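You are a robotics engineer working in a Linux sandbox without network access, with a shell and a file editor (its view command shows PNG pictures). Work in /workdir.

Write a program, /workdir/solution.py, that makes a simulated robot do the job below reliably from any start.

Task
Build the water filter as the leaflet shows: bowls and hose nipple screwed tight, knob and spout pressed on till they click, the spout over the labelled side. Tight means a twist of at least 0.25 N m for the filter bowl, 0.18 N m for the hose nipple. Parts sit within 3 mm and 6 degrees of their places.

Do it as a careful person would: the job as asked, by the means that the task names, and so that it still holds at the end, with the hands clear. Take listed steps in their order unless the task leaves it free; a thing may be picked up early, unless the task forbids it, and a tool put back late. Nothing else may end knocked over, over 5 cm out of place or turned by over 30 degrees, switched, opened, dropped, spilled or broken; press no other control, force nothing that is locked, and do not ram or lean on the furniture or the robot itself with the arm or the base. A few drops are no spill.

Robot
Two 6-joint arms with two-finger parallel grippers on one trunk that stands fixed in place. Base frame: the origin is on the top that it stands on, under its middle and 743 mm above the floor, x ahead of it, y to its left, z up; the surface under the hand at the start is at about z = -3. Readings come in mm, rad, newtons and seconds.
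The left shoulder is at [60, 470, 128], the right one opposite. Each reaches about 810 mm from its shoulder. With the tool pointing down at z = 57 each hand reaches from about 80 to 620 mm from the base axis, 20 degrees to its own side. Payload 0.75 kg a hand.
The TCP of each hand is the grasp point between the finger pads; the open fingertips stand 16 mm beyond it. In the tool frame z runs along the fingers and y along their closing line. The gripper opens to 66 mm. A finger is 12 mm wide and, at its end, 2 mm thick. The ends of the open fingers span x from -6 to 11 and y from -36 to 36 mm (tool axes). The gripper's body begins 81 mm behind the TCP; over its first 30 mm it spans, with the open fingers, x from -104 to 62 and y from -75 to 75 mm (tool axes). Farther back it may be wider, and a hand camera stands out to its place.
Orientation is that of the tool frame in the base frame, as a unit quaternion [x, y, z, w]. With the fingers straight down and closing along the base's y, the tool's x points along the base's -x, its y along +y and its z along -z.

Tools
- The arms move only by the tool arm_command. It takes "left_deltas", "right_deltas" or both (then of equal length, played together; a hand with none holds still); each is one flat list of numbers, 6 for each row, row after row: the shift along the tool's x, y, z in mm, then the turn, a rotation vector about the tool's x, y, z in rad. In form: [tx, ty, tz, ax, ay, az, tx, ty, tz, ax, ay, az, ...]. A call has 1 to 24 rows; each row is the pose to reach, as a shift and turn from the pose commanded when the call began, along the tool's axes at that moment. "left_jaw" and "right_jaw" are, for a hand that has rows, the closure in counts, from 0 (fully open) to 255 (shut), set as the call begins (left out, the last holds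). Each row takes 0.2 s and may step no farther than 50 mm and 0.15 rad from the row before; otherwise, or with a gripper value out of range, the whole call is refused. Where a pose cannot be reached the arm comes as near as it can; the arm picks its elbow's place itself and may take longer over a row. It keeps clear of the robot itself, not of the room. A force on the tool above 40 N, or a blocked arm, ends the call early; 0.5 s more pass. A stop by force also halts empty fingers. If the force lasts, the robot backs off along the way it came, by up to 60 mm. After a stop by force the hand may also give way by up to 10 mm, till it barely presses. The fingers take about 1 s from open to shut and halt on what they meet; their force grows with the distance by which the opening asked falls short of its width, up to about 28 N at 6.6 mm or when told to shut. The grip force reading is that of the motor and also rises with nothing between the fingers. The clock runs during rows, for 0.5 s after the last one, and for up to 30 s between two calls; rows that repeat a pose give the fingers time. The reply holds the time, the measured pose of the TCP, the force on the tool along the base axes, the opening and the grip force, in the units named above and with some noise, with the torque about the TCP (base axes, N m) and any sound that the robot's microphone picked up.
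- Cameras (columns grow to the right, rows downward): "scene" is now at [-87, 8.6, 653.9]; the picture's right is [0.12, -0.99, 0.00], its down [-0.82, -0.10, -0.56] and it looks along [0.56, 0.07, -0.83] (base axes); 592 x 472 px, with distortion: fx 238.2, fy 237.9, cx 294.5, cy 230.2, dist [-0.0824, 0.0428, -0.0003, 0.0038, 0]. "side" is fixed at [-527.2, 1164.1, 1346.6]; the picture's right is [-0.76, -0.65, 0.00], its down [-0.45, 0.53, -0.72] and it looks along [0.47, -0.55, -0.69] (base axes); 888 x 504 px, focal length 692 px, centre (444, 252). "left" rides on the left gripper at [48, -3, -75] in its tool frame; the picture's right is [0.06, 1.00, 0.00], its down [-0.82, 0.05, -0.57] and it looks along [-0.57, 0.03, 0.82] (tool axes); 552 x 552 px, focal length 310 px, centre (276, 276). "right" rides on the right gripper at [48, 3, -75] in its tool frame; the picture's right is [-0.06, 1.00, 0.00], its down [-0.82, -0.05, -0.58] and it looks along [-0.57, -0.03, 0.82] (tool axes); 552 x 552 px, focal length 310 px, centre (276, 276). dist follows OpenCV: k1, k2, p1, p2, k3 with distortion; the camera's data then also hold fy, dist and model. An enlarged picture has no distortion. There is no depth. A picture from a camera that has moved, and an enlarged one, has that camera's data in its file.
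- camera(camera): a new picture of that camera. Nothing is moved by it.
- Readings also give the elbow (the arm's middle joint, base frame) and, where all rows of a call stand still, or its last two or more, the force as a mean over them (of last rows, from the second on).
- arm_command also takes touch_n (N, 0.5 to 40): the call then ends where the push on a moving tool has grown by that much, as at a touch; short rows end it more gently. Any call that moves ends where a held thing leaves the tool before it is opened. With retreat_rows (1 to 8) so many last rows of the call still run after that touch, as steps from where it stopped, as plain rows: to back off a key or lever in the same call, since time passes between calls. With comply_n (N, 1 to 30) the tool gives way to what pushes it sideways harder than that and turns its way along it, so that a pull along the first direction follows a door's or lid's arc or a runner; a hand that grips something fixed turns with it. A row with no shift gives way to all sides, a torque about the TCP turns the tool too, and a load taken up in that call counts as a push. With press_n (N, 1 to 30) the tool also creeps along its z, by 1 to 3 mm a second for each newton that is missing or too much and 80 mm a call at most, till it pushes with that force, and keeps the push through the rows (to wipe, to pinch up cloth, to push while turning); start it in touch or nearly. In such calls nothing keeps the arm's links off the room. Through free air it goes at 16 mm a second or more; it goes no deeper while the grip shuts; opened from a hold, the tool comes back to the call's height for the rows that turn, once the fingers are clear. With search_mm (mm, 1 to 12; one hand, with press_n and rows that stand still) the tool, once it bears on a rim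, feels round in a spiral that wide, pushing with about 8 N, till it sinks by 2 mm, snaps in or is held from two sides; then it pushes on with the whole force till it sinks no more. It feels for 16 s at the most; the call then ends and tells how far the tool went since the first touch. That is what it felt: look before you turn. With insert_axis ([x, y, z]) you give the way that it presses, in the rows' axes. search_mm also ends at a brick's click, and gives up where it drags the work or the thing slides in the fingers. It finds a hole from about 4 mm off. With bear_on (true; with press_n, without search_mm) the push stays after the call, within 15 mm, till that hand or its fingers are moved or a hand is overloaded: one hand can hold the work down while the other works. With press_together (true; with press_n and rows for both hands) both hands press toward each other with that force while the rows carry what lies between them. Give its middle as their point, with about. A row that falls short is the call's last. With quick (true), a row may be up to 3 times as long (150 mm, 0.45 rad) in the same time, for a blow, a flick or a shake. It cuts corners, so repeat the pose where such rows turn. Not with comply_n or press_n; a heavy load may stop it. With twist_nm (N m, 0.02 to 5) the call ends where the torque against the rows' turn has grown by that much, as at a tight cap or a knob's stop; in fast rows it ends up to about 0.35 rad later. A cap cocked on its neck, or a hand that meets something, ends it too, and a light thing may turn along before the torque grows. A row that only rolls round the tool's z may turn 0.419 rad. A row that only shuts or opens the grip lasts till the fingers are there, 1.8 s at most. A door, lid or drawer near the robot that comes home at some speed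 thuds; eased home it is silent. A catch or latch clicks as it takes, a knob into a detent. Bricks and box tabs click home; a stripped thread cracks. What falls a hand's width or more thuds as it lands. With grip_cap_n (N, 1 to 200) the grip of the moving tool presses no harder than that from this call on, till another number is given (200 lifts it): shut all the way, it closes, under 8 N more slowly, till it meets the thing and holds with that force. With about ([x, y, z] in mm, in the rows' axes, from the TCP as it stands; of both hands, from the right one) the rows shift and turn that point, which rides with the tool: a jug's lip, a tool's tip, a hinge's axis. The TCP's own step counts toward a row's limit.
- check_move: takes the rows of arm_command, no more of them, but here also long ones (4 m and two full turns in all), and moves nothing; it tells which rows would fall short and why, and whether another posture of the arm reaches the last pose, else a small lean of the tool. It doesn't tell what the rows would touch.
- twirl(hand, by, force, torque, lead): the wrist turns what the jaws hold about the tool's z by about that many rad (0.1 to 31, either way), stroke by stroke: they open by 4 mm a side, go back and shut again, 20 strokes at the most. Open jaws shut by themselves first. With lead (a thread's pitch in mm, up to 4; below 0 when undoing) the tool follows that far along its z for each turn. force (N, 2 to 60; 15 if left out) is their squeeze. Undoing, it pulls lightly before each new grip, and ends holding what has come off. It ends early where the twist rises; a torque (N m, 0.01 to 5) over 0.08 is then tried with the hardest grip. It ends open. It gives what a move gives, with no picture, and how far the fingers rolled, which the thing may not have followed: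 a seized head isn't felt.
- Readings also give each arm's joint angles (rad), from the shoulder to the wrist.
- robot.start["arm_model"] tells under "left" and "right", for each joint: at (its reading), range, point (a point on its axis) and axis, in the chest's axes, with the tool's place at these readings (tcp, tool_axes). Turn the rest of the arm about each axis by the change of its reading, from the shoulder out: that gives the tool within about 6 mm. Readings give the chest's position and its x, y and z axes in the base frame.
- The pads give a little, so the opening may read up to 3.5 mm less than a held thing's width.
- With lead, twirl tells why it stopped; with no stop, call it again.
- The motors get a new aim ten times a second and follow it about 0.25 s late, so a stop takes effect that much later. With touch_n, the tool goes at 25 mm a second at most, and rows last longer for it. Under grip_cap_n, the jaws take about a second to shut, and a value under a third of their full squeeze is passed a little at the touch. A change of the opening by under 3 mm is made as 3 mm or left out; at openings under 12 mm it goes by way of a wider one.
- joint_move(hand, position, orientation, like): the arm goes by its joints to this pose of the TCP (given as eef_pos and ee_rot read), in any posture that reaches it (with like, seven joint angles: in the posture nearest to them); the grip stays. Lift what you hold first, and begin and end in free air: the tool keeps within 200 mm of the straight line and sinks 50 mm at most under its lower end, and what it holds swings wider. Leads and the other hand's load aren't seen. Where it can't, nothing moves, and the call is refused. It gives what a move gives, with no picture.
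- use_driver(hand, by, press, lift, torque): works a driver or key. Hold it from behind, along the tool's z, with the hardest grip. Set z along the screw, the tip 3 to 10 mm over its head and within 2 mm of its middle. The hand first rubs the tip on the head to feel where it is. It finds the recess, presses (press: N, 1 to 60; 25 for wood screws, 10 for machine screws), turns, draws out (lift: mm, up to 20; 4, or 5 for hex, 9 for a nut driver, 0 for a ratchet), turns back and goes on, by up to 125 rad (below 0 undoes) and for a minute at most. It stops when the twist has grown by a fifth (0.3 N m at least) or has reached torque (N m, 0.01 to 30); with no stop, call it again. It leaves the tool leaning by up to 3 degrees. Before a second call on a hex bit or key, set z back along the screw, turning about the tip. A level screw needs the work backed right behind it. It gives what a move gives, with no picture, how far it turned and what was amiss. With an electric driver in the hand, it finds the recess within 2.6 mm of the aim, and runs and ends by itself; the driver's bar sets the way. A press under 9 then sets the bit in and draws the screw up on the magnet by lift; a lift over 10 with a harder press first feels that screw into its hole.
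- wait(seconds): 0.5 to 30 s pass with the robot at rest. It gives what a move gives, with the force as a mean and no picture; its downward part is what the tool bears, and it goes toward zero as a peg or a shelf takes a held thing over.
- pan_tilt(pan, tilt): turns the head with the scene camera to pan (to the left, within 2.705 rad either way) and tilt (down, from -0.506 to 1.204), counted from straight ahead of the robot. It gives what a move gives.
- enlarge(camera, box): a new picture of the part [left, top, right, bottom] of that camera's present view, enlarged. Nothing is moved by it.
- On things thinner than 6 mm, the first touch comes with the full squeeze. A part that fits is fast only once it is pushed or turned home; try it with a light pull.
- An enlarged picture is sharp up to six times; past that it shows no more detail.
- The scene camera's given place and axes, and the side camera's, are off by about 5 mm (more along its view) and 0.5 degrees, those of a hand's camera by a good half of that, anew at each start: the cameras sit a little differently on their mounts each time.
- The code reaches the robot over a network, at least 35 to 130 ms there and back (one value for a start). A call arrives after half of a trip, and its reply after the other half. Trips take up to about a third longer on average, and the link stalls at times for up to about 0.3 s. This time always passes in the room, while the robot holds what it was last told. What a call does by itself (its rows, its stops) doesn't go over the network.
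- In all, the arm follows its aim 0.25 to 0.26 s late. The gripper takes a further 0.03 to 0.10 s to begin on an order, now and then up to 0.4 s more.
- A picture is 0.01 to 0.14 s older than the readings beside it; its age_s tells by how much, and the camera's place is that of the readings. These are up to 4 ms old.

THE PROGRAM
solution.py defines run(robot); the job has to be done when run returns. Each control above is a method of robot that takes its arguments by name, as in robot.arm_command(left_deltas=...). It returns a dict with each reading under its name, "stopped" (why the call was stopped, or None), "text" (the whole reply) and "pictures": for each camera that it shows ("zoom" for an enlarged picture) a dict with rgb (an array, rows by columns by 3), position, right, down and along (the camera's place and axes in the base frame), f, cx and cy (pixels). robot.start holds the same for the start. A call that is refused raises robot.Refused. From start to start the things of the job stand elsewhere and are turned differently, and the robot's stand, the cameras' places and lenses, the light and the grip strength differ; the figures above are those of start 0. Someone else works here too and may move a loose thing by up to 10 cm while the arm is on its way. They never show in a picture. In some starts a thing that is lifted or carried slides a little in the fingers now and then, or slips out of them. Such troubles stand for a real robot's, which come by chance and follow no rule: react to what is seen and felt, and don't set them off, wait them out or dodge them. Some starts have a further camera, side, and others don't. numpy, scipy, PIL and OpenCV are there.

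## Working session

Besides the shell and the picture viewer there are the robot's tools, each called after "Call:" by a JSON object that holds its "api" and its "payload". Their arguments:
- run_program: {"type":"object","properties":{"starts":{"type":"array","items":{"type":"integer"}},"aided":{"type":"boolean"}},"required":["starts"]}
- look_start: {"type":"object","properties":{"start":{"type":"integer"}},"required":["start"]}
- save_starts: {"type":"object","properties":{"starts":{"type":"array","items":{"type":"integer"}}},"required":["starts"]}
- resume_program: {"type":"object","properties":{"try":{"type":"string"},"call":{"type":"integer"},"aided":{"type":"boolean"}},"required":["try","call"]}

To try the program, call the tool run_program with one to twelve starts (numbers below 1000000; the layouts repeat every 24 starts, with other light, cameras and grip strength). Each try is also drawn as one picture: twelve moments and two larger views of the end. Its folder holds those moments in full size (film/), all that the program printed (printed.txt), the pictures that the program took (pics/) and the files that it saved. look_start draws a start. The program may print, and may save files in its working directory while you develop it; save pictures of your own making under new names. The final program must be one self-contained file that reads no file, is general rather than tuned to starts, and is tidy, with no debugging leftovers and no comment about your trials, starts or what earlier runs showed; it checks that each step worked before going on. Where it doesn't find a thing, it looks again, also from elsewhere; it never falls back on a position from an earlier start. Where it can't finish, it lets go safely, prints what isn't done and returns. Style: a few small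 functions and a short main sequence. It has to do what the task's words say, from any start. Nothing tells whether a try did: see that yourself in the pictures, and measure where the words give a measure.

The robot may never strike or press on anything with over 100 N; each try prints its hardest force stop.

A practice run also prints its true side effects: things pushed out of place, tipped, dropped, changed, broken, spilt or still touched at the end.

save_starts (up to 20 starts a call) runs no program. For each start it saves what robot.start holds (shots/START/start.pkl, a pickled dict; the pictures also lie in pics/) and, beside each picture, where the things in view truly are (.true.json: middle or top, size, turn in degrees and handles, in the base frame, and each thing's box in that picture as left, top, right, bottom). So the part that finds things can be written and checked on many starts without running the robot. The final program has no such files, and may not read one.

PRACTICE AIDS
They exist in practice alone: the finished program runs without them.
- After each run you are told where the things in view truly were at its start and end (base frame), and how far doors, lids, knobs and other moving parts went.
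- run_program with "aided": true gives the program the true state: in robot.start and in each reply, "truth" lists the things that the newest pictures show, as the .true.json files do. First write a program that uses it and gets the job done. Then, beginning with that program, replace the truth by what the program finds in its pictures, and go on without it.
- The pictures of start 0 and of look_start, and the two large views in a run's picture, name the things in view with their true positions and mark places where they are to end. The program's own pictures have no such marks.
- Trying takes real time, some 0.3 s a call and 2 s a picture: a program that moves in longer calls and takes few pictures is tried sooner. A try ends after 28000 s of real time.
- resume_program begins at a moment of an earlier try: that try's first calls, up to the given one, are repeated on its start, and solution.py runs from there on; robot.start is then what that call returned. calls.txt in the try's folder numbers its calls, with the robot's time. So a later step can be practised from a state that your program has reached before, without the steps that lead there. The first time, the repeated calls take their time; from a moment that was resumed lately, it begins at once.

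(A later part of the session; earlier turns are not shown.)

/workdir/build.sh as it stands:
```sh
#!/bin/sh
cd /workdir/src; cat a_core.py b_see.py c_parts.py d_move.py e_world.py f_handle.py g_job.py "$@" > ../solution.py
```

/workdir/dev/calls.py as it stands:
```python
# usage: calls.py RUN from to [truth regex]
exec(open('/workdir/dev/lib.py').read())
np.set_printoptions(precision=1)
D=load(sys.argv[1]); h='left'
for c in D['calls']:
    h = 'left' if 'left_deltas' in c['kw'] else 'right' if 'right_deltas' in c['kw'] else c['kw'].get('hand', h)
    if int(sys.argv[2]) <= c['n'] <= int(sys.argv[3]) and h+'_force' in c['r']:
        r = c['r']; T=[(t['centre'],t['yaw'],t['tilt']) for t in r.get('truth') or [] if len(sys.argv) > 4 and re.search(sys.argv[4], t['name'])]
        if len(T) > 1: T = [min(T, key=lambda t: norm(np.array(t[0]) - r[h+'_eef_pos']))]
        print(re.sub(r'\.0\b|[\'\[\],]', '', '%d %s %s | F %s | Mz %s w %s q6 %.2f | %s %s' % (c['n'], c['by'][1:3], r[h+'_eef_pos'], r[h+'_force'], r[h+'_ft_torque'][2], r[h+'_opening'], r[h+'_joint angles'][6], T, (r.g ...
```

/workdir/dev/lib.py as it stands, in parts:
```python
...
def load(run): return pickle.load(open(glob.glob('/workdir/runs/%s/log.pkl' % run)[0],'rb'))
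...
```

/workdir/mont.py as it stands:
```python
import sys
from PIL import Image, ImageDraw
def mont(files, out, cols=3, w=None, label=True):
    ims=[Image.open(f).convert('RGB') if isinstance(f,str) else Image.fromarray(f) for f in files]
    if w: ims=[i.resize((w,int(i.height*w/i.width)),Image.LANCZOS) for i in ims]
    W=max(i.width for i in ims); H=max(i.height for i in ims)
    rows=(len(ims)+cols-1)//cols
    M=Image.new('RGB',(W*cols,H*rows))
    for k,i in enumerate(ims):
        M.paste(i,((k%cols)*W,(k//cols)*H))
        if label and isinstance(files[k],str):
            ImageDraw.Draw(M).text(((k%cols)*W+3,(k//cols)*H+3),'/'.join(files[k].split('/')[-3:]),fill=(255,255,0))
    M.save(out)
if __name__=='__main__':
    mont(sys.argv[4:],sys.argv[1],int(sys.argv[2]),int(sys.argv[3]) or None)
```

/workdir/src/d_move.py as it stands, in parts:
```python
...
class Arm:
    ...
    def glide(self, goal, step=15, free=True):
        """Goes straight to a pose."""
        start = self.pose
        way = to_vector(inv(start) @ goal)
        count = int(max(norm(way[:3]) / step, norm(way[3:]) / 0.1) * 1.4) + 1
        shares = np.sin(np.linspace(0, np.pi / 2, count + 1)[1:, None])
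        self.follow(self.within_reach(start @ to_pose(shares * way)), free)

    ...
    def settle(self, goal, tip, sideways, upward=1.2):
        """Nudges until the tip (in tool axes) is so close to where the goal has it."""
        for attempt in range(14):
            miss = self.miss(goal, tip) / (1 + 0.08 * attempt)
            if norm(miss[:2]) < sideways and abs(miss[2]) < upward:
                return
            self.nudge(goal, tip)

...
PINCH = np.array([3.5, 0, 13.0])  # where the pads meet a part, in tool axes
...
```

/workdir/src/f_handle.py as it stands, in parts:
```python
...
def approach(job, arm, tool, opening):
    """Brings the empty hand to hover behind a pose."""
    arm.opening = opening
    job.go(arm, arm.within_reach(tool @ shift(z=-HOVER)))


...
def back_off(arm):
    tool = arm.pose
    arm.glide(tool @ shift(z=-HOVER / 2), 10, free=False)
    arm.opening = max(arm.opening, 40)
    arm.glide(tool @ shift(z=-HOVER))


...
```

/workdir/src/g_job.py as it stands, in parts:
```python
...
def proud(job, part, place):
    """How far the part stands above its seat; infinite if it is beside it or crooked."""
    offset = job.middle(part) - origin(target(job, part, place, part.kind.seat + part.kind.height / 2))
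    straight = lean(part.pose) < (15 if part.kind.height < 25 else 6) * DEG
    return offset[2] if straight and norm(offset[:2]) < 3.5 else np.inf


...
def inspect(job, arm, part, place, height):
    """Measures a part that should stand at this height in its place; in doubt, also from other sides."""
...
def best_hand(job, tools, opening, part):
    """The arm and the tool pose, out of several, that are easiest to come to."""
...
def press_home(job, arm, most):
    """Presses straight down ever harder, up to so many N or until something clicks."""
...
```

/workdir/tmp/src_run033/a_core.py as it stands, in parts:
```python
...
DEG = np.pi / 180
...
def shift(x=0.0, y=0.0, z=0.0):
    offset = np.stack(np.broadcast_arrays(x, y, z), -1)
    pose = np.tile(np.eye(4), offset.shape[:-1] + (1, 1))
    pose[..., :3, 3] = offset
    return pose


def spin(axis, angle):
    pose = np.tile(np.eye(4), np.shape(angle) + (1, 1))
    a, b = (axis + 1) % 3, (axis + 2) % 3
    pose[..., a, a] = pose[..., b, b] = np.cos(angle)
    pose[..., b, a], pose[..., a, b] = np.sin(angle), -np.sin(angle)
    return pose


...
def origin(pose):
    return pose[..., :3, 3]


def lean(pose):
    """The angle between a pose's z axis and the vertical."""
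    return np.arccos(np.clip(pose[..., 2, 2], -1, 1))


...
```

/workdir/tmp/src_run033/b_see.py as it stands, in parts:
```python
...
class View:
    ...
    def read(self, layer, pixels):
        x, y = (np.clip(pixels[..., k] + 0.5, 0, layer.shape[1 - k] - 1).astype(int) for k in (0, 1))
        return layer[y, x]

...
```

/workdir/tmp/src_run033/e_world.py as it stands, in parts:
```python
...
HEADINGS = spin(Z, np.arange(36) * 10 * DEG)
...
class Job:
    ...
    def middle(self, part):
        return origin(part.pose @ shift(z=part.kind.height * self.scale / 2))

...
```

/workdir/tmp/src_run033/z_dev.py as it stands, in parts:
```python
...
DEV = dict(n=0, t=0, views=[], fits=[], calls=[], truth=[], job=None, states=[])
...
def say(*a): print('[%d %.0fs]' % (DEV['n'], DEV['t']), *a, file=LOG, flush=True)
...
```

```bash
cd /workdir && cp -r src tmp/src_run036; cat > dev/t_plug.py <<'EOF'
exec(open('/workdir/dev/lib.py').read())
for r in sorted(sum((glob.glob('/workdir/runs/%s_*' % k) for k in sys.argv[1:]), [])):
    txt = open(r + '/log.txt').read(); out = []
    for step in re.split(r'=== STEP', txt)[1:]:
        if step.split()[1] == 'plug':
            zs = [float(m.split()[-1]) - 94.8 for m in re.findall(r'see inspect plug.*head \[([^\]]*)\]', step)]
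            out.append('>'.join('%.1f' % z for z in zs) + ' p' + ','.join(re.findall(r'push (\d+)', step)[-1:]))
    T = ''
    if '035' in r:
        D = pickle.load(open(r + '/log.pkl', 'rb')); k = D['state']['scale']; n = next(s['n'] for s in D['states'] if sum(f for _, f in s['parts']) == 11)
        t = next(c['r']['truth'] for c in D['calls'] if c['n'] > n and sum('plug' in x['name'] or 'cartr' in x['name'] for x in c['r'].get('truth') or []) == 6)
        P, C = (sorted((x for x in t if w in x['name']), key=lambda x: -x['centre'][1]) for w in ('plug', 'cartr'))
        T = 'true ' + ' '.join('%.1f/%d' % (p['centre'][2] - c['centre'][2] - 55.6 * k, p['tilt']) for p, c in zip(P, C))
    print(r[-12:], '%-50s' % ' | '.join(out), T)
EOF
python dev/t_plug.py 035 036; grep -h -i "plug" shots/0/pics/*.true.json | head -5; python - <<'EOF'
import json,glob
for f in glob.glob('/workdir/shots/0/pics/*scene*.true.json'):
    d=json.load(open(f)); d = d if isinstance(d,list) else d.get('things', d)
    for t in d:
        if 'plug' in str(t) or 'sediment' in str(t): print(str(t)[:420])
EOF
```

```text
035_start144 1.3 p24 | 0.7 p12 | 0.5 p20                        true 1.4/1 0.4/1 0.4/2
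035_start145 2.0>-0.4 p34 | 0.2 p8 | 1.0 p20                    true 0.8/0 0.8/0 1.8/3
035_start146 -1.4 p20 | -0.1 p24 | 1.6 p16                      true 0.7/0 0.7/3 2.7/1
035_start147 1.5 p24 | 0.2 p12 | 0.0 p28                        true 2.6/1 0.6/1 0.6/1
035_start154 0.0 p20 | 0.1 p12 | 1.0 p12                        true 0.8/1 0.8/0 1.8/1
035_start158 0.1 p28 | 0.3 p24 | 1.2 p12                        true 0.2/0 1.2/1 1.2/1
035_start168 0.8 p16 | 1.1 p16 | 2.0>0.6 p34                    true 2.5/0 0.5/2 1.5/5
035_start169 0.5 p16 | -0.8 p16 | -0.5 p24                      true 0.8/1 0.8/0 0.8/0
035_start170 1.9>0.1 p34 | 0.6 p12 | -0.4 p20                   true 0.8/0 0.8/2 0.8/0
035_start171 1.3 p4 | -0.7 p16 | -0.1 p8                        true 2.6/2 0.6/1 0.6/0
035_start172 0.1 p12 | 0.7 p28 | 1.8>1.4>1.3>1.4 p8             true 0.9/1 1.9/1 2.9/4
035_start173 1.0 p16 | 0.1 p12 | 0.3 p12                        true 1.7/2 0.7/0 0.7/1
036_start180 -0.4 p20 | 0.9 p20 | 0.1 p12                       
036_start181 -0.2 p16 | 0.7 p16 | -0.1 p24                      
036_start182 0.2 p16 | 0.4 p20 | 1.2 p24                        
036_start183 -0.2 p12 | 0.1 p16 | 0.7 p28                       
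036_start184 -0.6 p20 | 1.4 p24 | 1.1 p20                       
036_start185 1.3 p24 | 1.4 p24 | 0.6 p12                        
036_start186 -1.6 p4 | 0.7 p8 | -1.0 p12                        
036_start187 0.4 p16 | 0.7 p20 | 1.0 p20                        
036_start188 0.7 p16 | 1.0 p20 | 0.3 p12                        
036_start189 -0.1 p12 | -0.1 p20 | -0.1 p8                      
036_start195 1.2 p24 | 1.0 p20 | 1.4 p20                        
036_start202 -0.4 p12 | 2.1>-0.6 p34 | -0.5 p12                 
{"time_s": 0.0, "things": [{"name": "rubber seal", "centre": [242.0, 575.0, 16.0], "size": [65.0, 65.0, 4.0], "yaw": -91.0, "tilt": 0, "foot_top_z": [14.0, 18.0], "box": [439, 64, 496, 128]}, {"name": "sediment cartridge", "centre": [477.0, 290.0, 50.0], "size": [45.0, 45.0, 106.0], "yaw": -60.0, "tilt": 0, "foot_top_z": [-3.0, 104.0], "box": [200, 239, 242, 303]}, {"name": "end plug", "centre": [95.0, -93.0, 11.0], "size": [32.0, 32.0, 27.0], "yaw": -56.0, "tilt": 0, "foot_top_z": [-3.0, 24.0]}, {"name": "rubber seal", "centre": [241.0, 495.0, 16.0], "size": [65.0, 65.0, 4.0], "yaw": -91.0, "tilt": 0, "foot_top_z": [14.0, 18.0], "box": [373, 56, 430, 121]}, {"name": "carbon cartridge", "centre": [475.0, 401.0, 50.0], "size": [45.0, 45.0, 106.0], "yaw": -105.0, "tilt": 0, "foot_top_z": [-3.0, 104.0], "box": [283, 242, 321, 306]}, {"name": "end plug", "centre": [423.0, -52.0, 11.0], "size": [32.0, 32.0, 27.0], "yaw": -90.0, "tilt": 0, "foot_top_z": [-3.0, 24.0]}, {"name": "rubber seal", "centre": [239.0, 414.0, 16.0], "size": [65.0, 65.0, 4.0], "yaw": -91.0, "tilt": 0, "foot_top_z": [14.0, 18.0], "box": [305, 47, 362, 114]}, {"name": "clay cartridge", "centre": [412.0, 197.0, 50.0], "size": [45.0, 45.0, 106.0], "yaw": -95.0, "tilt": 0, "foot_top_z": [-3.0, 104.0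], "box": [129, 193, 178, 216]}, {"name": "end plug", "centre": [290.0, -177.0, 11.0], "size": [32.0, 32.0, 27.0], "yaw": -107.0, "tilt": 0, "foot_top_z": [-3.0, 24.0]}, {"name": "inlet sieve", "centre": [418.0, 310.0, 12.0], "size": [21.0, 21.0, 29.0], "yaw": -73.0, "tilt": 0, "foot_top_z": [-3.0, 26.0], "box": [232, 213, 247, 228]}, {"name": "filter bowl", "centre": [416.0, 57.0, 72.0], "size": [66.0, 66.0, 149.0], "yaw": -60.0, "tilt": 0, "foot_top_z": [-3.0, 146.0], "box": [0, 180, 88, 247]}, {"name": "filter bowl", "centre": [510.0, -7.0, 72.0], "size": [66.0, 66.0, 149.0], "yaw": -99.0, "tilt": 0, "foot_top_z": [-3.0, 146.0]}, {"name": "filter bowl", "centre": [425.0, -155.0, 72.0], "size": [66.0, 66.0, 149.0], "yaw": -55.0, "tilt": 0, "foot_top_z": [-3.0, 146.0]}, {"name": "hose nipple", "centre": [345.0, 463.0, 21.0], "size": [32.0, 32.0, 47.0], "yaw": -108.0, "tilt": 0, "foot_top_z": [-3.0, 44.0], "box": [340, 162, 369, 192]}, {"name": "filter tap knob", "centre": [119.0, -180.0, 9.0], "size": [32.0, 32.0, 23.0], "yaw": -65.0, "tilt": 0, "foot_top_z": [-3.0, 21.0]}, {"name": "filter spout", "centre": [307.0, -303.0, 107.0], "size": [26.0, 83.0, 178.0], "yaw": -87.0, "tilt": 2, "foot_top_z": [17.0, 197.0]}]}
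{"time_s": 0.0, "things": [{"name": "rubber seal", "centre": [242.0, 575.0, 16.0], "size": [65.0, 65.0, 4.0], "yaw": -91.0, "tilt": 0, "foot_top_z": [14.0, 18.0]}, {"name": "sediment cartridge", "centre": [477.0, 290.0, 50.0], "size": [45.0, 45.0, 106.0], "yaw": -60.0, "tilt": 0, "foot_top_z": [-3.0, 104.0]}, {"name": "end plug", "centre": [95.0, -93.0, 11.0], "size": [32.0, 32.0, 27.0], "yaw": -56.0, "tilt": 0, "foot_top_z": [-3.0, 24.0]}, {"name": "rubber seal", "centre": [241.0, 495.0, 16.0], "size": [65.0, 65.0, 4.0], "yaw": -91.0, "tilt": 0, "foot_top_z": [14.0, 18.0]}, {"name": "carbon cartridge", "centre": [475.0, 401.0, 50.0], "size": [45.0, 45.0, 106.0], "yaw": -105.0, "tilt": 0, "foot_top_z": [-3.0, 104.0]}, {"name": "end plug", "centre": [423.0, -52.0, 11.0], "size": [32.0, 32.0, 27.0], "yaw": -90.0, "tilt": 0, "foot_top_z": [-3.0, 24.0]}, {"name": "rubber seal", "centre": [239.0, 414.0, 16.0], "size": [65.0, 65.0, 4.0], "yaw": -91.0, "tilt": 0, "foot_top_z": [14.0, 18.0]}, {"name": "clay cartridge", "centre": [412.0, 197.0, 50.0], "size": [45.0, 45.0, 106.0], "yaw": -95.0, "tilt": 0, "foot_top_z": [-3.0, 104.0]}, {"name": "end plug", "centre": [290.0, -177.0, 11.0], "size": [32.0, 32.0, 27.0], "yaw": -107.0, "tilt": 0, "foot_top_z": [-3.0, 24.0]}, {"name": "inlet sieve", "centre": [418.0, 310.0, 12.0], "size": [21.0, 21.0, 29.0], "yaw": -73.0, "tilt": 0, "foot_top_z": [-3.0, 26.0]}, {"name": "filter bowl", "centre": [416.0, 57.0, 72.0], "size": [66.0, 66.0, 149.0], "yaw": -60.0, "tilt": 0, "foot_top_z": [-3.0, 146.0]}, {"name": "filter bowl", "centre": [510.0, -7.0, 72.0], "size": [66.0, 66.0, 149.0], "yaw": -99.0, "tilt": 0, "foot_top_z": [-3.0, 146.0]}, {"name": "filter bowl", "centre": [425.0, -155.0, 72.0], "size": [66.0, 66.0, 149.0], "yaw": -55.0, "tilt":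 0, "foot_top_z": [-3.0, 146.0]}, {"name": "hose nipple", "centre": [345.0, 463.0, 21.0], "size": [32.0, 32.0, 47.0], "yaw": -108.0, "tilt": 0, "foot_top_z": [-3.0, 44.0]}, {"name": "filter tap knob", "centre": [119.0, -180.0, 9.0], "size": [32.0, 32.0, 23.0], "yaw": -65.0, "tilt": 0, "foot_top_z": [-3.0, 21.0]}, {"name": "filter spout", "centre": [307.0, -303.0, 107.0], "size": [26.0, 83.0, 178.0], "yaw": -87.0, "tilt": 2, "foot_top_z": [17.0, 197.0], "box": [526, 19, 552, 68]}]}
{"time_s": 0.0, "things": [{"name": "rubber seal", "centre": [242.0, 575.0, 16.0], "size": [65.0, 65.0, 4.0], "yaw": -91.0, "tilt": 0, "foot_top_z": [14.0, 18.0], "box": [122, 233, 143, 251]}, {"name": "sediment cartridge", "centre": [477.0, 290.0, 50.0], "size": [45.0, 45.0, 106.0], "yaw": -60.0, "tilt": 0, "foot_top_z": [-3.0, 104.0], "box": [224, 173, 242, 203]}, {"name": "end plug", "centre": [95.0, -93.0, 11.0], "size": [32.0, 32.0, 27.0], "yaw": -56.0, "tilt": 0, "foot_top_z": [-3.0, 24.0], "box": [334, 310, 346, 322]}, {"name": "rubber seal", "centre": [241.0, 495.0, 16.0], "size": [65.0, 65.0, 4.0], "yaw": -91.0, "tilt": 0, "foot_top_z": [14.0, 18.0], "box": [145, 236, 166, 253]}, {"name": "carbon cartridge", "centre": [475.0, 401.0, 50.0], "size": [45.0, 45.0, 106.0], "yaw": -105.0, "tilt": 0, "foot_top_z": [-3.0, 104.0], "box": [191, 171, 214, 202]}, {"name": "end plug", "centre": [423.0, -52.0, 11.0], "size": [32.0, 32.0, 27.0], "yaw": -90.0, "tilt": 0, "foot_top_z": [-3.0, 24.0], "box": [324, 213, 334, 221]}, {"name": "rubber seal", "centre": [239.0, 414.0, 16.0], "size": [65.0, 65.0, 4.0], "yaw": -91.0, "tilt": 0, "foot_top_z": [14.0, 18.0], "box": [168, 239, 188, 257]}, {"name": "clay cartridge", "centre": [412.0, 197.0, 50.0], "size": [45.0, 45.0, 106.0], "yaw": -95.0, "tilt": 0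, "foot_top_z": [-3.0, 104.0], "box": [246, 189, 264, 220]}, {"name": "end plug", "centre": [290.0, -177.0, 11.0], "size": [32.0, 32.0, 27.0], "yaw": -107.0, "tilt": 0, "foot_top_z": [-3.0, 24.0], "box": [363, 250, 374, 260]}, {"name": "inlet sieve", "centre": [418.0, 310.0, 12.0], "size": [21.0, 21.0, 29.0], "yaw": -73.0, "tilt": 0, "foot_top_z": [-3.0, 26.0], "box": [223, 205, 229, 212]}, {"name": "filter bowl", "centre": [416.0, 57.0, 72.0], "size": [66.0, 66.0, 149.0], "yaw": -60.0, "tilt": 0, "foot_top_z": [-3.0, 146.0], "box": [287, 183, 307, 225]}, {"name": "filter bowl", "centre": [510.0, -7.0, 72.0], "size": [66.0, 66.0, 149.0], "yaw": -99.0, "tilt": 0, "foot_top_z": [-3.0, 146.0], "box": [308, 164, 330, 205]}, {"name": "filter bowl", "centre": [425.0, -155.0, 72.0], "size": [66.0, 66.0, 149.0], "yaw": -55.0, "tilt": 0, "foot_top_z": [-3.0, 146.0], "box": [349, 186, 378, 229]}, {"name": "hose nipple", "centre": [345.0, 463.0, 21.0], "size": [32.0, 32.0, 47.0], "yaw": -108.0, "tilt": 0, "foot_top_z": [-3.0, 44.0], "box": [171, 213, 183, 227]}, {"name": "filter tap knob", "centre": [119.0, -180.0, 9.0], "size": [32.0, 32.0, 23.0], "yaw": -65.0, "tilt": 0, "foot_top_z": [-3.0, 21.0], "box": [365, 303, 380, 318]}, {"name": "filter spout", "centre": [307.0, -303.0, 107.0], "size": [26.0, 83.0, 178.0], "yaw": -87.0, "tilt": 2, "foot_top_z": [17.0, 197.0], "box": [406, 213, 440, 245]}]}
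{"time_s": 0.0, "things": [{"name": "rubber seal", "centre": [242.0, 575.0, 16.0], "size": [65.0, 65.0, 4.0], "yaw": -91.0, "tilt": 0, "foot_top_z": [14.0, 18.0], "box": [342, 373, 370, 397]}, {"name": "sediment cartridge", "centre": [477.0, 290.0, 50.0], "size": [45.0, 45.0, 106.0], "yaw": -60.0, "tilt": 0, "foot_top_z": [-3.0, 104.0], "box": [359, 242, 379, 282]}, {"name": "end plug", "centre": [95.0, -93.0, 11.0], "size": [32.0, 32.0, 27.0], "yaw": -56.0, "tilt": 0, "foot_top_z": [-3.0, 24.0], "box": [562, 256, 574, 266]}, {"name": "rubber seal", "centre": [241.0, 495.0, 16.0], "size": [65.0, 65.0, 4.0], "yaw": -91.0, "tilt": 0, "foot_top_z": [14.0, 18.0], "box": [367, 353, 394, 375]}, {"name": "carbon cartridge", "centre": [475.0, 401.0, 50.0], "size": [45.0, 45.0, 106.0], "yaw": -105.0, "tilt": 0, "foot_top_z": [-3.0, 104.0], "box": [329, 265, 350, 306]}, {"name": "end plug", "centre": [423.0, -52.0, 11.0], "size": [32.0, 32.0, 27.0], "yaw": -90.0, "tilt": 0, "foot_top_z": [-3.0, 24.0], "box": [461, 213, 471, 223]}, {"name": "rubber seal", "centre": [239.0, 414.0, 16.0], "size": [65.0, 65.0, 4.0], "yaw": -91.0, "tilt": 0, "foot_top_z": [14.0, 18.0], "box": [391, 333, 417, 354]}, {"name": "clay cartridge", "centre": [412.0, 197.0, 50.0], "size": [45.0, 45.0, 106.0], "yaw": -95.0, "tilt": 0, "foot_top_z": [-3.0, 104.0], "box": [402, 234, 419, 274]}, {"name": "end plug", "centre": [290.0, -177.0, 11.0], "size": [32.0, 32.0, 27.0], "yaw": -107.0, "tilt": 0, "foot_top_z": [-3.0, 24.0], "box": [522, 211, 533, 221]}, {"name": "inlet sieve", "centre": [418.0, 310.0, 12.0], "size": [21.0, 21.0, 29.0], "yaw": -73.0, "tilt": 0, "foot_top_z": [-3.0, 26.0], "box": [377, 282, 385, 292]}, {"name": "filter bowl", "centre": [416.0, 57.0, 72.0], "size": [66.0, 66.0, 149.0], "yaw": -60.0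, "tilt": 0, "foot_top_z": [-3.0, 146.0], "box": [433, 197, 455, 237]}, {"name": "filter bowl", "centre": [510.0, -7.0, 72.0], "size": [66.0, 66.0, 149.0], "yaw": -99.0, "tilt": 0, "foot_top_z": [-3.0, 146.0], "box": [425, 173, 445, 222]}, {"name": "filter bowl", "centre": [425.0, -155.0, 72.0], "size": [66.0, 66.0, 149.0], "yaw": -55.0, "tilt": 0, "foot_top_z": [-3.0, 146.0], "box": [476, 160, 499, 211]}, {"name": "hose nipple", "centre": [345.0, 463.0, 21.0], "size": [32.0, 32.0, 47.0], "yaw": -108.0, "tilt": 0, "foot_top_z": [-3.0, 44.0], "box": [352, 325, 367, 344]}, {"name": "filter tap knob", "centre": [119.0, -180.0, 9.0], "size": [32.0, 32.0, 23.0], "yaw": -65.0, "tilt": 0, "foot_top_z": [-3.0, 21.0], "box": [571, 235, 584, 248]}, {"name": "filter spout", "centre": [307.0, -303.0, 107.0], "size": [26.0, 83.0, 178.0], "yaw": -87.0, "tilt": 2, "foot_top_z": [17.0, 197.0], "box": [535, 143, 565, 185]}]}
{'name': 'sediment cartridge', 'centre': [477.0, 290.0, 50.0], 'size': [45.0, 45.0, 106.0], 'yaw': -60.0, 'tilt': 0, 'foot_top_z': [-3.0, 104.0], 'box': [224, 173, 242, 203]}
{'name': 'end plug', 'centre': [95.0, -93.0, 11.0], 'size': [32.0, 32.0, 27.0], 'yaw': -56.0, 'tilt': 0, 'foot_top_z': [-3.0, 24.0], 'box': [334, 310, 346, 322]}
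{'name': 'end plug', 'centre': [423.0, -52.0, 11.0], 'size': [32.0, 32.0, 27.0], 'yaw': -90.0, 'tilt': 0, 'foot_top_z': [-3.0, 24.0], 'box': [324, 213, 334, 221]}
{'name': 'end plug', 'centre': [290.0, -177.0, 11.0], 'size': [32.0, 32.0, 27.0], 'yaw': -107.0, 'tilt': 0, 'foot_top_z': [-3.0, 24.0], 'box': [363, 250, 374, 260]}
```

```bash
cd /workdir && sed -n '/STEP 10/,/STEP 11/p' runs/035_start168/log.txt | grep -v "push\|settle\|  head" | cut -c1-150; a=$(grep "STEP 11" runs/035_start168/log.txt | sed 's/\[\([0-9]*\).*/\1/'); python dev/calls.py 035_start168 $((a-38)) $a plug | sed 's/| Mz.*q6[^|]*//' | cut -c1-120
```

```text
[419 606s] === STEP 10 plug
[419 606s]  take plug right [415.4 -65.7  -4.3] lean 0 cost 5.8 tilt -0.45
[422 616s]  see check_place plug r score 0.72 0.73 moved [ 0.7 -0.9 -0.4] tilt [-0.2 -0. ] head [ 134.7 -148.   -39.7] gap 40.1
[424 618s]  see check_place plug r score 0.67 0.66 moved [0.1 0.2 0. ] tilt [-0.2 -0. ] head [ 134.8 -147.8  -39.7] gap 31.1
[429 623s]  see grasp plug r score 0.62 0.62 moved [ 0.  -0.5  0. ] tilt [-0.2 -0.1] head [ 134.9 -148.2  -39.7] gap 12.1
[433 629s]  see put plug r score 0.37 0.30 0.36 0.32 0.21 0.22 0.29 0.26 0.28 moved [-0.1  0.  -0. ] tilt [-0.2 -0.2] head [  -0.6 -101.3  121. ] gap 
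[439 637s]   lowered [0.4 0.7 9.3] F [2.5, 6.1, 3.8]
[453 647s]  see inspect plug r score 0.55 0.55 moved [1.1 1.  2. ] tilt [-0.8  1.4] head [   0.8 -100.    96.8] gap 40.1
[472 672s]  see inspect plug l score 0.76 0.74 moved [1.  0.5 0.6] tilt [-0.9  4.1] head [   0.8 -100.5   95.4] gap 40.1
[472 672s] === STEP 11 bowl
435 follow glide 280.9 -0.2 176.3 | F -0.6 -0.3 3.1 | (289 2 158 -95 0) 
436 follow nudge 282.3 1.1 176.8 | F -3.5 -12.5 -3.9 | (291 3 158 -94 1) 
437 follow nudge 282.8 0.6 175.5 | F 1.8 6.1 2.5 | (291 2 157 -95 1) 
438 follow nudge 282.3 1 173 | F 1.6 2.3 1.6 | (290 3 155 -95 1) 
439 follow nudge 282.7 1.8 172.3 | F 2.5 6.1 3.8 | (291 4 154 -95 0) 
440 push insert 282.9 1.8 171.1 | F 1.8 3.1 7 | (291 4 153 -95 0) 
441 push insert 282.9 1.7 169.6 | F -2.1 -5.9 7.5 | (291 4 151 -95 0) 
442 push insert 282.9 1.8 167.8 | F 0.6 5.1 16.5 | (291 4 149 -95 1) 
443 push insert 282.8 2 167.5 | F -1.7 -2.6 14.3 | (291 4 149 -94 2) 
444 push insert 283 2.3 165.3 | F -0.6 2.6 18.8 | (291 4 147 -94 2) 
445 push insert 282.8 2.4 165 | F -0.9 1.4 21.7 | (291 4 147 -94 2) 
446 push insert 282.6 2.5 163.8 | F -0.7 1.4 22.9 | (291 4 146 -94 3) 
447 follow let_go 282.8 3 163.4 | F 1.6 5.2 -0.4 | (291 4 146 -94 3) 
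448 grip let_go 282.9 2.9 163.5 | F 0.1 1.1 -1.7 | (291 5 146 -94 3) 
449 follow glide 270.8 4.7 184.1 | F -0.9 -1.7 -4.1 | (291 5 146 -94 3) 
450 follow glide 258.6 5.5 208 | F -1.2 -7.1 -3.9 | (291 5 146 -94 3) 
454 follow travel 371.4 -306 300.1 | F 6.9 4.8 5.2 | (291 5 146 -94 3) 
455 follow travel 263.2 -470.3 323.3 | F 4.5 0.9 4.3 | (291 5 146 -94 3) 
456 follow travel 287.9 -3.5 231.5 | F -5.1 12.3 -4.6 | (291 5 146 -94 3) 
457 follow glide 291.1 -10.6 186.7 | F 2.9 -6.9 3.5 | (291 5 146 -94 3) 
458 follow nudge 291.2 -10.1 186.3 | F -5.2 9.3 -3.3 | (291 5 146 -94 3) 
459 follow glide 291 -9.6 180.1 | F -0.7 0.5 -0.7 | (291 5 146 -94 3) 
460 push press_home 291.1 -9.4 180 | F -3.1 7.1 4.4 | (291 5 146 -94 3) 
461 push press_home 291.1 -10.1 180 | F 3.3 -6.2 14.7 | (291 5 146 -94 3) 
462 push press_home 291.1 -10.1 179.9 | F 3.5 -7.5 17.1 | (291 5 146 -94 3) 
463 push press_home 291.1 -10 180 | F 3.3 -9 18.7 | (291 5 146 -94 3) 
464 push press_home 291.4 -9.4 179.7 | F 4 -8.7 22.5 | (291 5 146 -94 5) 
465 push press_home 291.3 -9.1 179.6 | F 1.8 -3.5 21.2 | (291 5 146 -94 5) 
466 push press_home 291.2 -9.1 179.6 | F 0.4 -0.3 21.4 | (291 5 146 -94 5) 
467 push press_home 291.2 -9.1 179.6 | F 2.4 -4.5 26.7 | (291 5 146 -94 5) 
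468 follow glide 290.2 -5.6 206.2 | F 1.2 -2.1 -4.9 | (292 5 146 -94 5) 
469 follow glide 290.1 0.1 231.2 | F -4 6.5 -5.2 | (292 5 146 -94 5) 
```

```bash
cd /workdir && cat > src/x_plug.py <<'EOF'

STEPS = STEPS[5:11]
def press2(job, part, place, most, level, opening):
    top = part.pose @ shift(z=level * job.scale)
    tips = spin(Y, np.pi - np.array([0, 0.15, 0.3])) @ shift([-3.5, -9.5, -11], 0, -17)
    tools = shift(*origin(top)) @ HEADINGS[:, None] @ tips
    arm, tool = best_hand(job, tools.reshape(-1, 4, 4), opening, part)
    approach(job, arm, tool, opening)
    arm.glide(shift(z=26.4 - level + 5) @ tool)
    arm.settle(shift(z=26.4 - level + 5) @ tool, PINCH, 1.0)
    arm.glide(tool, 4, free=False)
    press_home(job, arm, most)
    f = arm.force
    back_off(arm)
    inspect(job, arm, part, place, part.kind.seat)
    return '%.0fN l%.2f' % (f, np.pi - lean(tool))
_fasten = fasten
def fasten(job, part, place):
    if part.name != 'plug': return _fasten(job, part, place)
    def true(word):
        return min((t for t in DEV['truth'] if word in t['name']), key=lambda t: norm((t['centre'] - job.middle(part))[:2]))
    def now():
        return '%.1f/%d (%.1f/%.0f)' % (true('plug')['centre'][2] - true('cartr')['centre'][2] - 56.2 * job.scale, true('plug')['tilt'], proud(job, part, place), lean(part.pose) / DEG)
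    out = [now()]
    ways = [('top', 26.4, 5.3), ('flange', 13.7, 21 * job.scale)]
    for name, level, opening in ways[::1 if (DEV['n'] % 2) else -1]:
        out += [name, press2(job, part, place, 58, level, opening), now()]
    say('X', *out)
    part.fitted = True
EOF
./build.sh z_dev.py x_plug.py
```

```text
(no output)
```

Call:
{"api": "run_program", "payload": {"starts": [168,171,172,145,146,147,184,185], "aided": true}}

```text
start 168: the program ran to its end; ended at 1393 s after 319 calls; force stops 0; side effects: none; picture: runs/037_start168/film.png
truly, at the start (base frame, mm): rubber seal middle [242.0, 575.0, 16.0], turned -91.0 degrees; sediment cartridge middle [477.0, 290.0, 50.0], turned -60.0 degrees; end plug middle [95.0, -93.0, 11.0], turned -56.0 degrees; rubber seal middle [241.0, 495.0, 16.0], turned -91.0 degrees; carbon cartridge middle [475.0, 401.0, 50.0], turned -105.0 degrees; end plug middle [423.0, -52.0, 11.0], turned -90.0 degrees; rubber seal middle [239.0, 414.0, 16.0], turned -91.0 degrees; clay cartridge middle [412.0, 197.0, 50.0], turned -95.0 degrees; end plug middle [290.0, -177.0, 11.0], turned -107.0 degrees; inlet sieve middle [418.0, 310.0, 12.0], turned -73.0 degrees; filter bowl middle [416.0, 57.0, 72.0], turned -60.0 degrees; filter bowl middle [510.0, -7.0, 72.0], turned -99.0 degrees; filter bowl middle [425.0, -155.0, 72.0], turned -55.0 degrees; hose nipple middle [345.0, 463.0, 21.0], turned -108.0 degrees; filter tap knob middle [119.0, -180.0, 9.0], turned -65.0 degrees; filter spout middle [307.0, -303.0, 107.0], turned -87.0 degrees
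truly, at the end (base frame, mm): rubber seal middle [242.0, 575.0, 16.0], turned -91.0 degrees; sediment cartridge middle [306.0, 204.0, 89.0], turned -80.0 degrees; end plug middle [95.0, -93.0, 11.0], turned -56.0 degrees; rubber seal middle [241.0, 495.0, 16.0], turned -91.0 degrees; carbon cartridge middle [408.0, 232.0, 19.0], turned -9.0 degrees; end plug middle [423.0, -52.0, 11.0], turned -90.0 degrees; rubber seal middle [239.0, 414.0, 16.0], turned -91.0 degrees; clay cartridge middle [479.0, 328.0, 20.0], turned -73.0 degrees; end plug middle [290.0, -177.0, 11.0], turned -107.0 degrees; inlet sieve middle [418.0, 310.0, 12.0], turned -73.0 degrees; filter bowl middle [416.0, 57.0, 72.0], turned -60.0 degrees; filter bowl middle [510.0, -7.0, 72.0], turned -99.0 degrees; filter bowl middle [425.0, -155.0, 72.0], turned -55.0 degrees; hose nipple middle [345.0, 463.0, 21.0], turned -108.0 degrees; filter tap knob middle [119.0, -180.0, 9.0], turned -65.0 degrees; filter spout middle [307.0, -303.0, 107.0], turned -87.0 degrees
Setback: the left arm was stopped: stopped in row 9 (left hand): the held thing left the tool; the commanded pose is now the measured one.
Setback: no carbon cartridge is in sight.
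Setback: no carbon cartridge is in sight.
Setback: no carbon cartridge is in sight.
Setback: no carbon cartridge is in sight.
Setback: no carbon cartridge is in sight.
Not fitted: carbon cartridge, clay cartridge, plug, plug, plug
real 2544 s, cpu 1599, 227 MB

start 171: the program ran to its end; ended at 494 s after 395 calls; force stops 1, the hardest at 40 N; side effects: none; picture: runs/037_start171/film.png
truly, at the start (base frame, mm): rubber seal middle [196.0, 560.0, 18.0], turned -76.0 degrees; sediment cartridge middle [423.0, 387.0, 51.0], turned -93.0 degrees; end plug middle [103.0, -75.0, 12.0], turned -71.0 degrees; rubber seal middle [213.0, 492.0, 18.0], turned -76.0 degrees; carbon cartridge middle [415.0, 459.0, 51.0], turned -85.0 degrees; end plug middle [203.0, -160.0, 12.0], turned -102.0 degrees; rubber seal middle [230.0, 423.0, 18.0], turned -76.0 degrees; clay cartridge middle [398.0, 150.0, 51.0], turned -119.0 degrees; end plug middle [291.0, -197.0, 12.0], turned -97.0 degrees; inlet sieve middle [295.0, 365.0, 13.0], turned -88.0 degrees; filter bowl middle [400.0, -20.0, 72.0], turned -87.0 degrees; filter bowl middle [432.0, -125.0, 72.0], turned -97.0 degrees; filter bowl middle [447.0, -216.0, 72.0], turned -103.0 degrees; hose nipple middle [322.0, 449.0, 22.0], turned -62.0 degrees; filter tap knob middle [208.0, -226.0, 10.0], turned -65.0 degrees; filter spout middle [381.0, -302.0, 106.0], turned -127.0 degrees
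truly, at the end (base frame, mm): rubber seal middle [196.0, 560.0, 18.0], turned -76.0 degrees; sediment cartridge middle [288.0, 203.0, 88.0], turned -96.0 degrees; end plug middle [288.0, 202.0, 143.0], turned -44.0 degrees; rubber seal middle [213.0, 492.0, 18.0], turned -76.0 degrees; carbon cartridge middle [283.0, 103.0, 88.0], turned -133.0 degrees; end plug middle [283.0, 103.0, 143.0], turned -75.0 degrees; rubber seal middle [230.0, 423.0, 18.0], turned -76.0 degrees; clay cartridge middle [278.0, 5.0, 88.0], turned -138.0 degrees; end plug middle [278.0, 5.0, 143.0], turned -40.0 degrees; inlet sieve middle [295.0, 365.0, 13.0], turned -88.0 degrees; filter bowl middle [400.0, -20.0, 72.0], turned -87.0 degrees; filter bowl middle [432.0, -125.0, 72.0], turned -97.0 degrees; filter bowl middle [447.0, -216.0, 72.0], turned -103.0 degrees; hose nipple middle [322.0, 449.0, 22.0], turned -62.0 degrees; filter tap knob middle [208.0, -226.0, 10.0], turned -65.0 degrees; filter spout middle [381.0, -302.0, 106.0], turned -127.0 degrees
The filter is built.
real 775 s, cpu 106, 220 MB

start 172: the program ran to its end; ended at 578 s after 463 calls; force stops 0; side effects: none; picture: runs/037_start172/film.png
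truly, at the start (base frame, mm): rubber seal middle [266.0, 589.0, 16.0], turned -93.0 degrees; sediment cartridge middle [481.0, 284.0, 52.0], turned -56.0 degrees; end plug middle [81.0, -110.0, 12.0], turned -65.0 degrees; rubber seal middle [262.0, 510.0, 16.0], turned -93.0 degrees; carbon cartridge middle [480.0, 373.0, 52.0], turned -67.0 degrees; end plug middle [172.0, -151.0, 12.0], turned -121.0 degrees; rubber seal middle [258.0, 432.0, 16.0], turned -93.0 degrees; clay cartridge middle [398.0, 233.0, 52.0], turned -97.0 degrees; end plug middle [401.0, -176.0, 12.0], turned -85.0 degrees; inlet sieve middle [416.0, 338.0, 13.0], turned -73.0 degrees; filter bowl middle [469.0, 46.0, 73.0], turned -117.0 degrees; filter bowl middle [445.0, -96.0, 73.0], turned -68.0 degrees; filter bowl middle [495.0, -191.0, 73.0], turned -87.0 degrees; hose nipple middle [405.0, 434.0, 22.0], turned -92.0 degrees; filter tap knob middle [245.0, -200.0, 10.0], turned -102.0 degrees; filter spout middle [322.0, -333.0, 109.0], turned -121.0 degrees
truly, at the end (base frame, mm): rubber seal middle [266.0, 589.0, 16.0], turned -93.0 degrees; sediment cartridge middle [285.0, 218.0, 90.0], turned -85.0 degrees; end plug middle [285.0, 218.0, 147.0], turned -20.0 degrees; rubber seal middle [262.0, 510.0, 16.0], turned -93.0 degrees; carbon cartridge middle [285.0, 117.0, 90.0], turned -127.0 degrees; end plug middle [285.0, 117.0, 147.0], turned -105.0 degrees; rubber seal middle [258.0, 432.0, 16.0], turned -93.0 degrees; clay cartridge middle [286.0, 14.0, 90.0], turned -127.0 degrees; end plug middle [286.0, 14.0, 147.0], turned -89.0 degrees; inlet sieve middle [416.0, 338.0, 13.0], turned -73.0 degrees; filter bowl middle [469.0, 46.0, 73.0], turned -117.0 degrees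; filter bowl middle [445.0, -96.0, 73.0], turned -68.0 degrees; filter bowl middle [495.0, -191.0, 73.0], turned -87.0 degrees; hose nipple middle [405.0, 434.0, 22.0], turned -92.0 degrees; filter tap knob middle [245.0, -200.0, 10.0], turned -102.0 degrees; filter spout middle [322.0, -333.0, 109.0], turned -121.0 degrees
Setback: the plug is not in its place.
Setback: the plug is not where it was.
The filter is built.
real 899 s, cpu 135, 219 MB

start 145: the program ran to its end; ended at 517 s after 390 calls; force stops 0; side effects: none; picture: runs/037_start145/film.png
truly, at the start (base frame, mm): rubber seal middle [204.0, 449.0, 16.0], turned -101.0 degrees; sediment cartridge middle [445.0, 196.0, 50.0], turned -84.0 degrees; end plug middle [158.0, -170.0, 12.0], turned -129.0 degrees; rubber seal middle [190.0, 378.0, 16.0], turned -101.0 degrees; carbon cartridge middle [434.0, 345.0, 50.0], turned -87.0 degrees; end plug middle [171.0, -258.0, 12.0], turned -122.0 degrees; rubber seal middle [176.0, 307.0, 16.0], turned -101.0 degrees; clay cartridge middle [437.0, 90.0, 50.0], turned -63.0 degrees; end plug middle [332.0, -246.0, 12.0], turned -93.0 degrees; inlet sieve middle [339.0, 311.0, 13.0], turned -97.0 degrees; filter bowl middle [411.0, -118.0, 70.0], turned -98.0 degrees; filter bowl middle [531.0, -155.0, 70.0], turned -95.0 degrees; filter bowl middle [416.0, -238.0, 70.0], turned -122.0 degrees; hose nipple middle [461.0, 280.0, 21.0], turned -61.0 degrees; filter tap knob middle [298.0, -308.0, 10.0], turned -69.0 degrees; filter spout middle [378.0, -430.0, 104.0], turned -102.0 degrees
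truly, at the end (base frame, mm): rubber seal middle [204.0, 449.0, 16.0], turned -101.0 degrees; sediment cartridge middle [287.0, 107.0, 86.0], turned -101.0 degrees; end plug middle [286.0, 107.0, 140.0], turned -108.0 degrees; rubber seal middle [190.0, 378.0, 16.0], turned -101.0 degrees; carbon cartridge middle [285.0, 11.0, 86.0], turned -131.0 degrees; end plug middle [285.0, 11.0, 140.0], turned -63.0 degrees; rubber seal middle [176.0, 307.0, 16.0], turned -101.0 degrees; clay cartridge middle [283.0, -85.0, 86.0], turned -93.0 degrees; end plug middle [283.0, -85.0, 140.0], turned 87.0 degrees; inlet sieve middle [339.0, 311.0, 13.0], turned -97.0 degrees; filter bowl middle [411.0, -118.0, 70.0], turned -98.0 degrees; filter bowl middle [531.0, -155.0, 70.0], turned -95.0 degrees; filter bowl middle [416.0, -238.0, 70.0], turned -122.0 degrees; hose nipple middle [461.0, 280.0, 21.0], turned -61.0 degrees; filter tap knob middle [298.0, -308.0, 10.0], turned -69.0 degrees; filter spout middle [378.0, -430.0, 104.0], turned -102.0 degrees
The filter is built.
real 827 s, cpu 105, 221 MB

start 146: the program ran to its end; ended at 539 s after 421 calls; force stops 3, the hardest at 40 N; side effects: none; picture: runs/037_start146/film.png
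truly, at the start (base frame, mm): rubber seal middle [151.0, 343.0, 9.0], turned -62.0 degrees; sediment cartridge middle [403.0, 149.0, 41.0], turned -92.0 degrees; end plug middle [119.0, -352.0, 4.0], turned -120.0 degrees; rubber seal middle [185.0, 279.0, 9.0], turned -62.0 degrees; carbon cartridge middle [396.0, 238.0, 41.0], turned -92.0 degrees; end plug middle [204.0, -365.0, 4.0], turned -105.0 degrees; rubber seal middle [219.0, 215.0, 9.0], turned -62.0 degrees; clay cartridge middle [393.0, -13.0, 41.0], turned -86.0 degrees; end plug middle [395.0, -277.0, 4.0], turned -83.0 degrees; inlet sieve middle [364.0, 96.0, 5.0], turned -93.0 degrees; filter bowl middle [471.0, -164.0, 61.0], turned -76.0 degrees; filter bowl middle [481.0, -270.0, 61.0], turned -101.0 degrees; filter bowl middle [448.0, -369.0, 61.0], turned -83.0 degrees; hose nipple middle [332.0, 251.0, 14.0], turned -80.0 degrees; filter tap knob middle [270.0, -449.0, 3.0], turned -120.0 degrees; filter spout middle [257.0, -550.0, 93.0], turned -65.0 degrees
truly, at the end (base frame, mm): rubber seal middle [151.0, 343.0, 9.0], turned -62.0 degrees; sediment cartridge middle [281.0, 12.0, 76.0], turned -108.0 degrees; end plug middle [278.0, -174.0, 128.0], turned -151.0 degrees; rubber seal middle [185.0, 279.0, 9.0], turned -62.0 degrees; carbon cartridge middle [280.0, -81.0, 76.0], turned -92.0 degrees; end plug middle [281.0, 13.0, 128.0], turned 164.0 degrees; rubber seal middle [219.0, 215.0, 9.0], turned -62.0 degrees; clay cartridge middle [278.0, -174.0, 76.0], turned -87.0 degrees; end plug middle [280.0, -81.0, 128.0], turned 21.0 degrees; inlet sieve middle [364.0, 96.0, 5.0], turned -93.0 degrees; filter bowl middle [471.0, -164.0, 61.0], turned -76.0 degrees; filter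 bowl middle [481.0, -270.0, 61.0], turned -101.0 degrees; filter bowl middle [448.0, -369.0, 61.0], turned -83.0 degrees; hose nipple middle [332.0, 251.0, 14.0], turned -80.0 degrees; filter tap knob middle [270.0, -449.0, 3.0], turned -120.0 degrees; filter spout middle [257.0, -550.0, 93.0], turned -65.0 degrees
The filter is built.
real 821 s, cpu 103, 219 MB

start 147: the program ran to its end; ended at 535 s after 412 calls; force stops 2, the hardest at 40 N; side effects: none; picture: runs/037_start147/film.png
truly, at the start (base frame, mm): rubber seal middle [196.0, 560.0, 18.0], turned -76.0 degrees; sediment cartridge middle [423.0, 387.0, 51.0], turned -93.0 degrees; end plug middle [103.0, -75.0, 12.0], turned -71.0 degrees; rubber seal middle [213.0, 492.0, 18.0], turned -76.0 degrees; carbon cartridge middle [415.0, 459.0, 51.0], turned -85.0 degrees; end plug middle [203.0, -160.0, 12.0], turned -102.0 degrees; rubber seal middle [230.0, 423.0, 18.0], turned -76.0 degrees; clay cartridge middle [398.0, 150.0, 51.0], turned -119.0 degrees; end plug middle [291.0, -197.0, 12.0], turned -97.0 degrees; inlet sieve middle [295.0, 365.0, 13.0], turned -88.0 degrees; filter bowl middle [400.0, -20.0, 72.0], turned -87.0 degrees; filter bowl middle [432.0, -125.0, 72.0], turned -97.0 degrees; filter bowl middle [447.0, -216.0, 72.0], turned -103.0 degrees; hose nipple middle [322.0, 449.0, 22.0], turned -62.0 degrees; filter tap knob middle [208.0, -226.0, 10.0], turned -65.0 degrees; filter spout middle [381.0, -302.0, 106.0], turned -127.0 degrees
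truly, at the end (base frame, mm): rubber seal middle [196.0, 560.0, 18.0], turned -76.0 degrees; sediment cartridge middle [289.0, 202.0, 88.0], turned -96.0 degrees; end plug middle [289.0, 202.0, 143.0], turned -43.0 degrees; rubber seal middle [213.0, 492.0, 18.0], turned -76.0 degrees; carbon cartridge middle [283.0, 103.0, 88.0], turned -133.0 degrees; end plug middle [283.0, 103.0, 143.0], turned -60.0 degrees; rubber seal middle [230.0, 423.0, 18.0], turned -76.0 degrees; clay cartridge middle [279.0, 5.0, 88.0], turned -138.0 degrees; end plug middle [279.0, 5.0, 143.0], turned -40.0 degrees; inlet sieve middle [295.0, 365.0, 13.0], turned -88.0 degrees; filter bowl middle [400.0, -20.0, 72.0], turned -87.0 degrees; filter bowl middle [432.0, -125.0, 72.0], turned -97.0 degrees; filter bowl middle [447.0, -216.0, 72.0], turned -103.0 degrees; hose nipple middle [322.0, 449.0, 22.0], turned -62.0 degrees; filter tap knob middle [208.0, -226.0, 10.0], turned -65.0 degrees; filter spout middle [381.0, -302.0, 106.0], turned -127.0 degrees
The filter is built.
real 844 s, cpu 116, 216 MB

start 184: the program ran to its end; ended at 527 s after 413 calls; force stops 0; side effects: none; picture: runs/037_start184/film.png
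truly, at the start (base frame, mm): rubber seal middle [294.0, 563.0, 19.0], turned -92.0 degrees; sediment cartridge middle [441.0, 348.0, 53.0], turned -68.0 degrees; end plug middle [120.0, -109.0, 13.0], turned -58.0 degrees; rubber seal middle [292.0, 491.0, 19.0], turned -92.0 degrees; carbon cartridge middle [443.0, 476.0, 53.0], turned -96.0 degrees; end plug middle [231.0, -159.0, 13.0], turned -107.0 degrees; rubber seal middle [289.0, 419.0, 19.0], turned -92.0 degrees; clay cartridge middle [411.0, 166.0, 53.0], turned -59.0 degrees; end plug middle [287.0, -143.0, 13.0], turned -110.0 degrees; inlet sieve middle [404.0, 271.0, 14.0], turned -76.0 degrees; filter bowl middle [433.0, 11.0, 74.0], turned -97.0 degrees; filter bowl middle [413.0, -95.0, 74.0], turned -93.0 degrees; filter bowl middle [370.0, -213.0, 74.0], turned -113.0 degrees; hose nipple middle [366.0, 481.0, 23.0], turned -78.0 degrees; filter tap knob middle [168.0, -211.0, 12.0], turned -123.0 degrees; filter spout middle [239.0, -317.0, 110.0], turned -89.0 degrees
truly, at the end (base frame, mm): rubber seal middle [294.0, 563.0, 19.0], turned -92.0 degrees; sediment cartridge middle [300.0, 239.0, 91.0], turned -90.0 degrees; end plug middle [300.0, 239.0, 147.0], turned -4.0 degrees; rubber seal middle [292.0, 491.0, 19.0], turned -92.0 degrees; carbon cartridge middle [290.0, 139.0, 91.0], turned -147.0 degrees; end plug middle [290.0, 138.0, 147.0], turned -82.0 degrees; rubber seal middle [289.0, 419.0, 19.0], turned -92.0 degrees; clay cartridge middle [279.0, 39.0, 91.0], turned -80.0 degrees; end plug middle [279.0, 39.0, 147.0], turned -42.0 degrees; inlet sieve middle [404.0, 271.0, 14.0], turned -76.0 degrees; filter bowl middle [433.0, 11.0, 74.0], turned -97.0 degrees;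 filter bowl middle [413.0, -95.0, 74.0], turned -93.0 degrees; filter bowl middle [370.0, -213.0, 74.0], turned -113.0 degrees; hose nipple middle [366.0, 481.0, 23.0], turned -78.0 degrees; filter tap knob middle [168.0, -211.0, 12.0], turned -123.0 degrees; filter spout middle [239.0, -317.0, 110.0], turned -89.0 degrees
The filter is built.
real 847 s, cpu 114, 214 MB

start 185: the program ran to its end; ended at 507 s after 399 calls; force stops 2, the hardest at 40 N; side effects: none; picture: runs/037_start185/film.png
truly, at the start (base frame, mm): rubber seal middle [257.0, 532.0, 11.0], turned -92.0 degrees; sediment cartridge middle [450.0, 310.0, 42.0], turned -121.0 degrees; end plug middle [92.0, -110.0, 6.0], turned -117.0 degrees; rubber seal middle [255.0, 455.0, 11.0], turned -92.0 degrees; carbon cartridge middle [411.0, 444.0, 42.0], turned -68.0 degrees; end plug middle [263.0, -193.0, 6.0], turned -73.0 degrees; rubber seal middle [252.0, 377.0, 11.0], turned -92.0 degrees; clay cartridge middle [441.0, 165.0, 42.0], turned -81.0 degrees; end plug middle [237.0, -128.0, 6.0], turned -87.0 degrees; inlet sieve middle [374.0, 273.0, 7.0], turned -70.0 degrees; filter bowl middle [396.0, 76.0, 61.0], turned -85.0 degrees; filter bowl middle [439.0, -18.0, 61.0], turned -69.0 degrees; filter bowl middle [476.0, -177.0, 61.0], turned -109.0 degrees; hose nipple middle [419.0, 379.0, 15.0], turned -97.0 degrees; filter tap knob middle [147.0, -201.0, 5.0], turned -109.0 degrees; filter spout middle [348.0, -337.0, 92.0], turned -123.0 degrees
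truly, at the end (base frame, mm): rubber seal middle [257.0, 532.0, 11.0], turned -92.0 degrees; sediment cartridge middle [288.0, 207.0, 76.0], turned -138.0 degrees; end plug middle [288.0, 206.0, 126.0], turned -73.0 degrees; rubber seal middle [255.0, 455.0, 11.0], turned -92.0 degrees; carbon cartridge middle [285.0, 116.0, 76.0], turned -131.0 degrees; end plug middle [282.0, 27.0, 126.0], turned -15.0 degrees; rubber seal middle [252.0, 377.0, 11.0], turned -92.0 degrees; clay cartridge middle [282.0, 27.0, 76.0], turned -112.0 degrees; end plug middle [286.0, 116.0, 126.0], turned -58.0 degrees; inlet sieve middle [374.0, 273.0, 7.0], turned -70.0 degrees; filter bowl middle [396.0, 76.0, 61.0], turned -85.0 degrees; filter bowl middle [439.0, -18.0, 61.0], turned -69.0 degrees; filter bowl middle [476.0, -177.0, 61.0], turned -109.0 degrees; hose nipple middle [419.0, 379.0, 15.0], turned -97.0 degrees; filter tap knob middle [147.0, -201.0, 5.0], turned -109.0 degrees; filter spout middle [348.0, -337.0, 92.0], turned -123.0 degrees
The filter is built.
real 789 s, cpu 104, 216 MB
```

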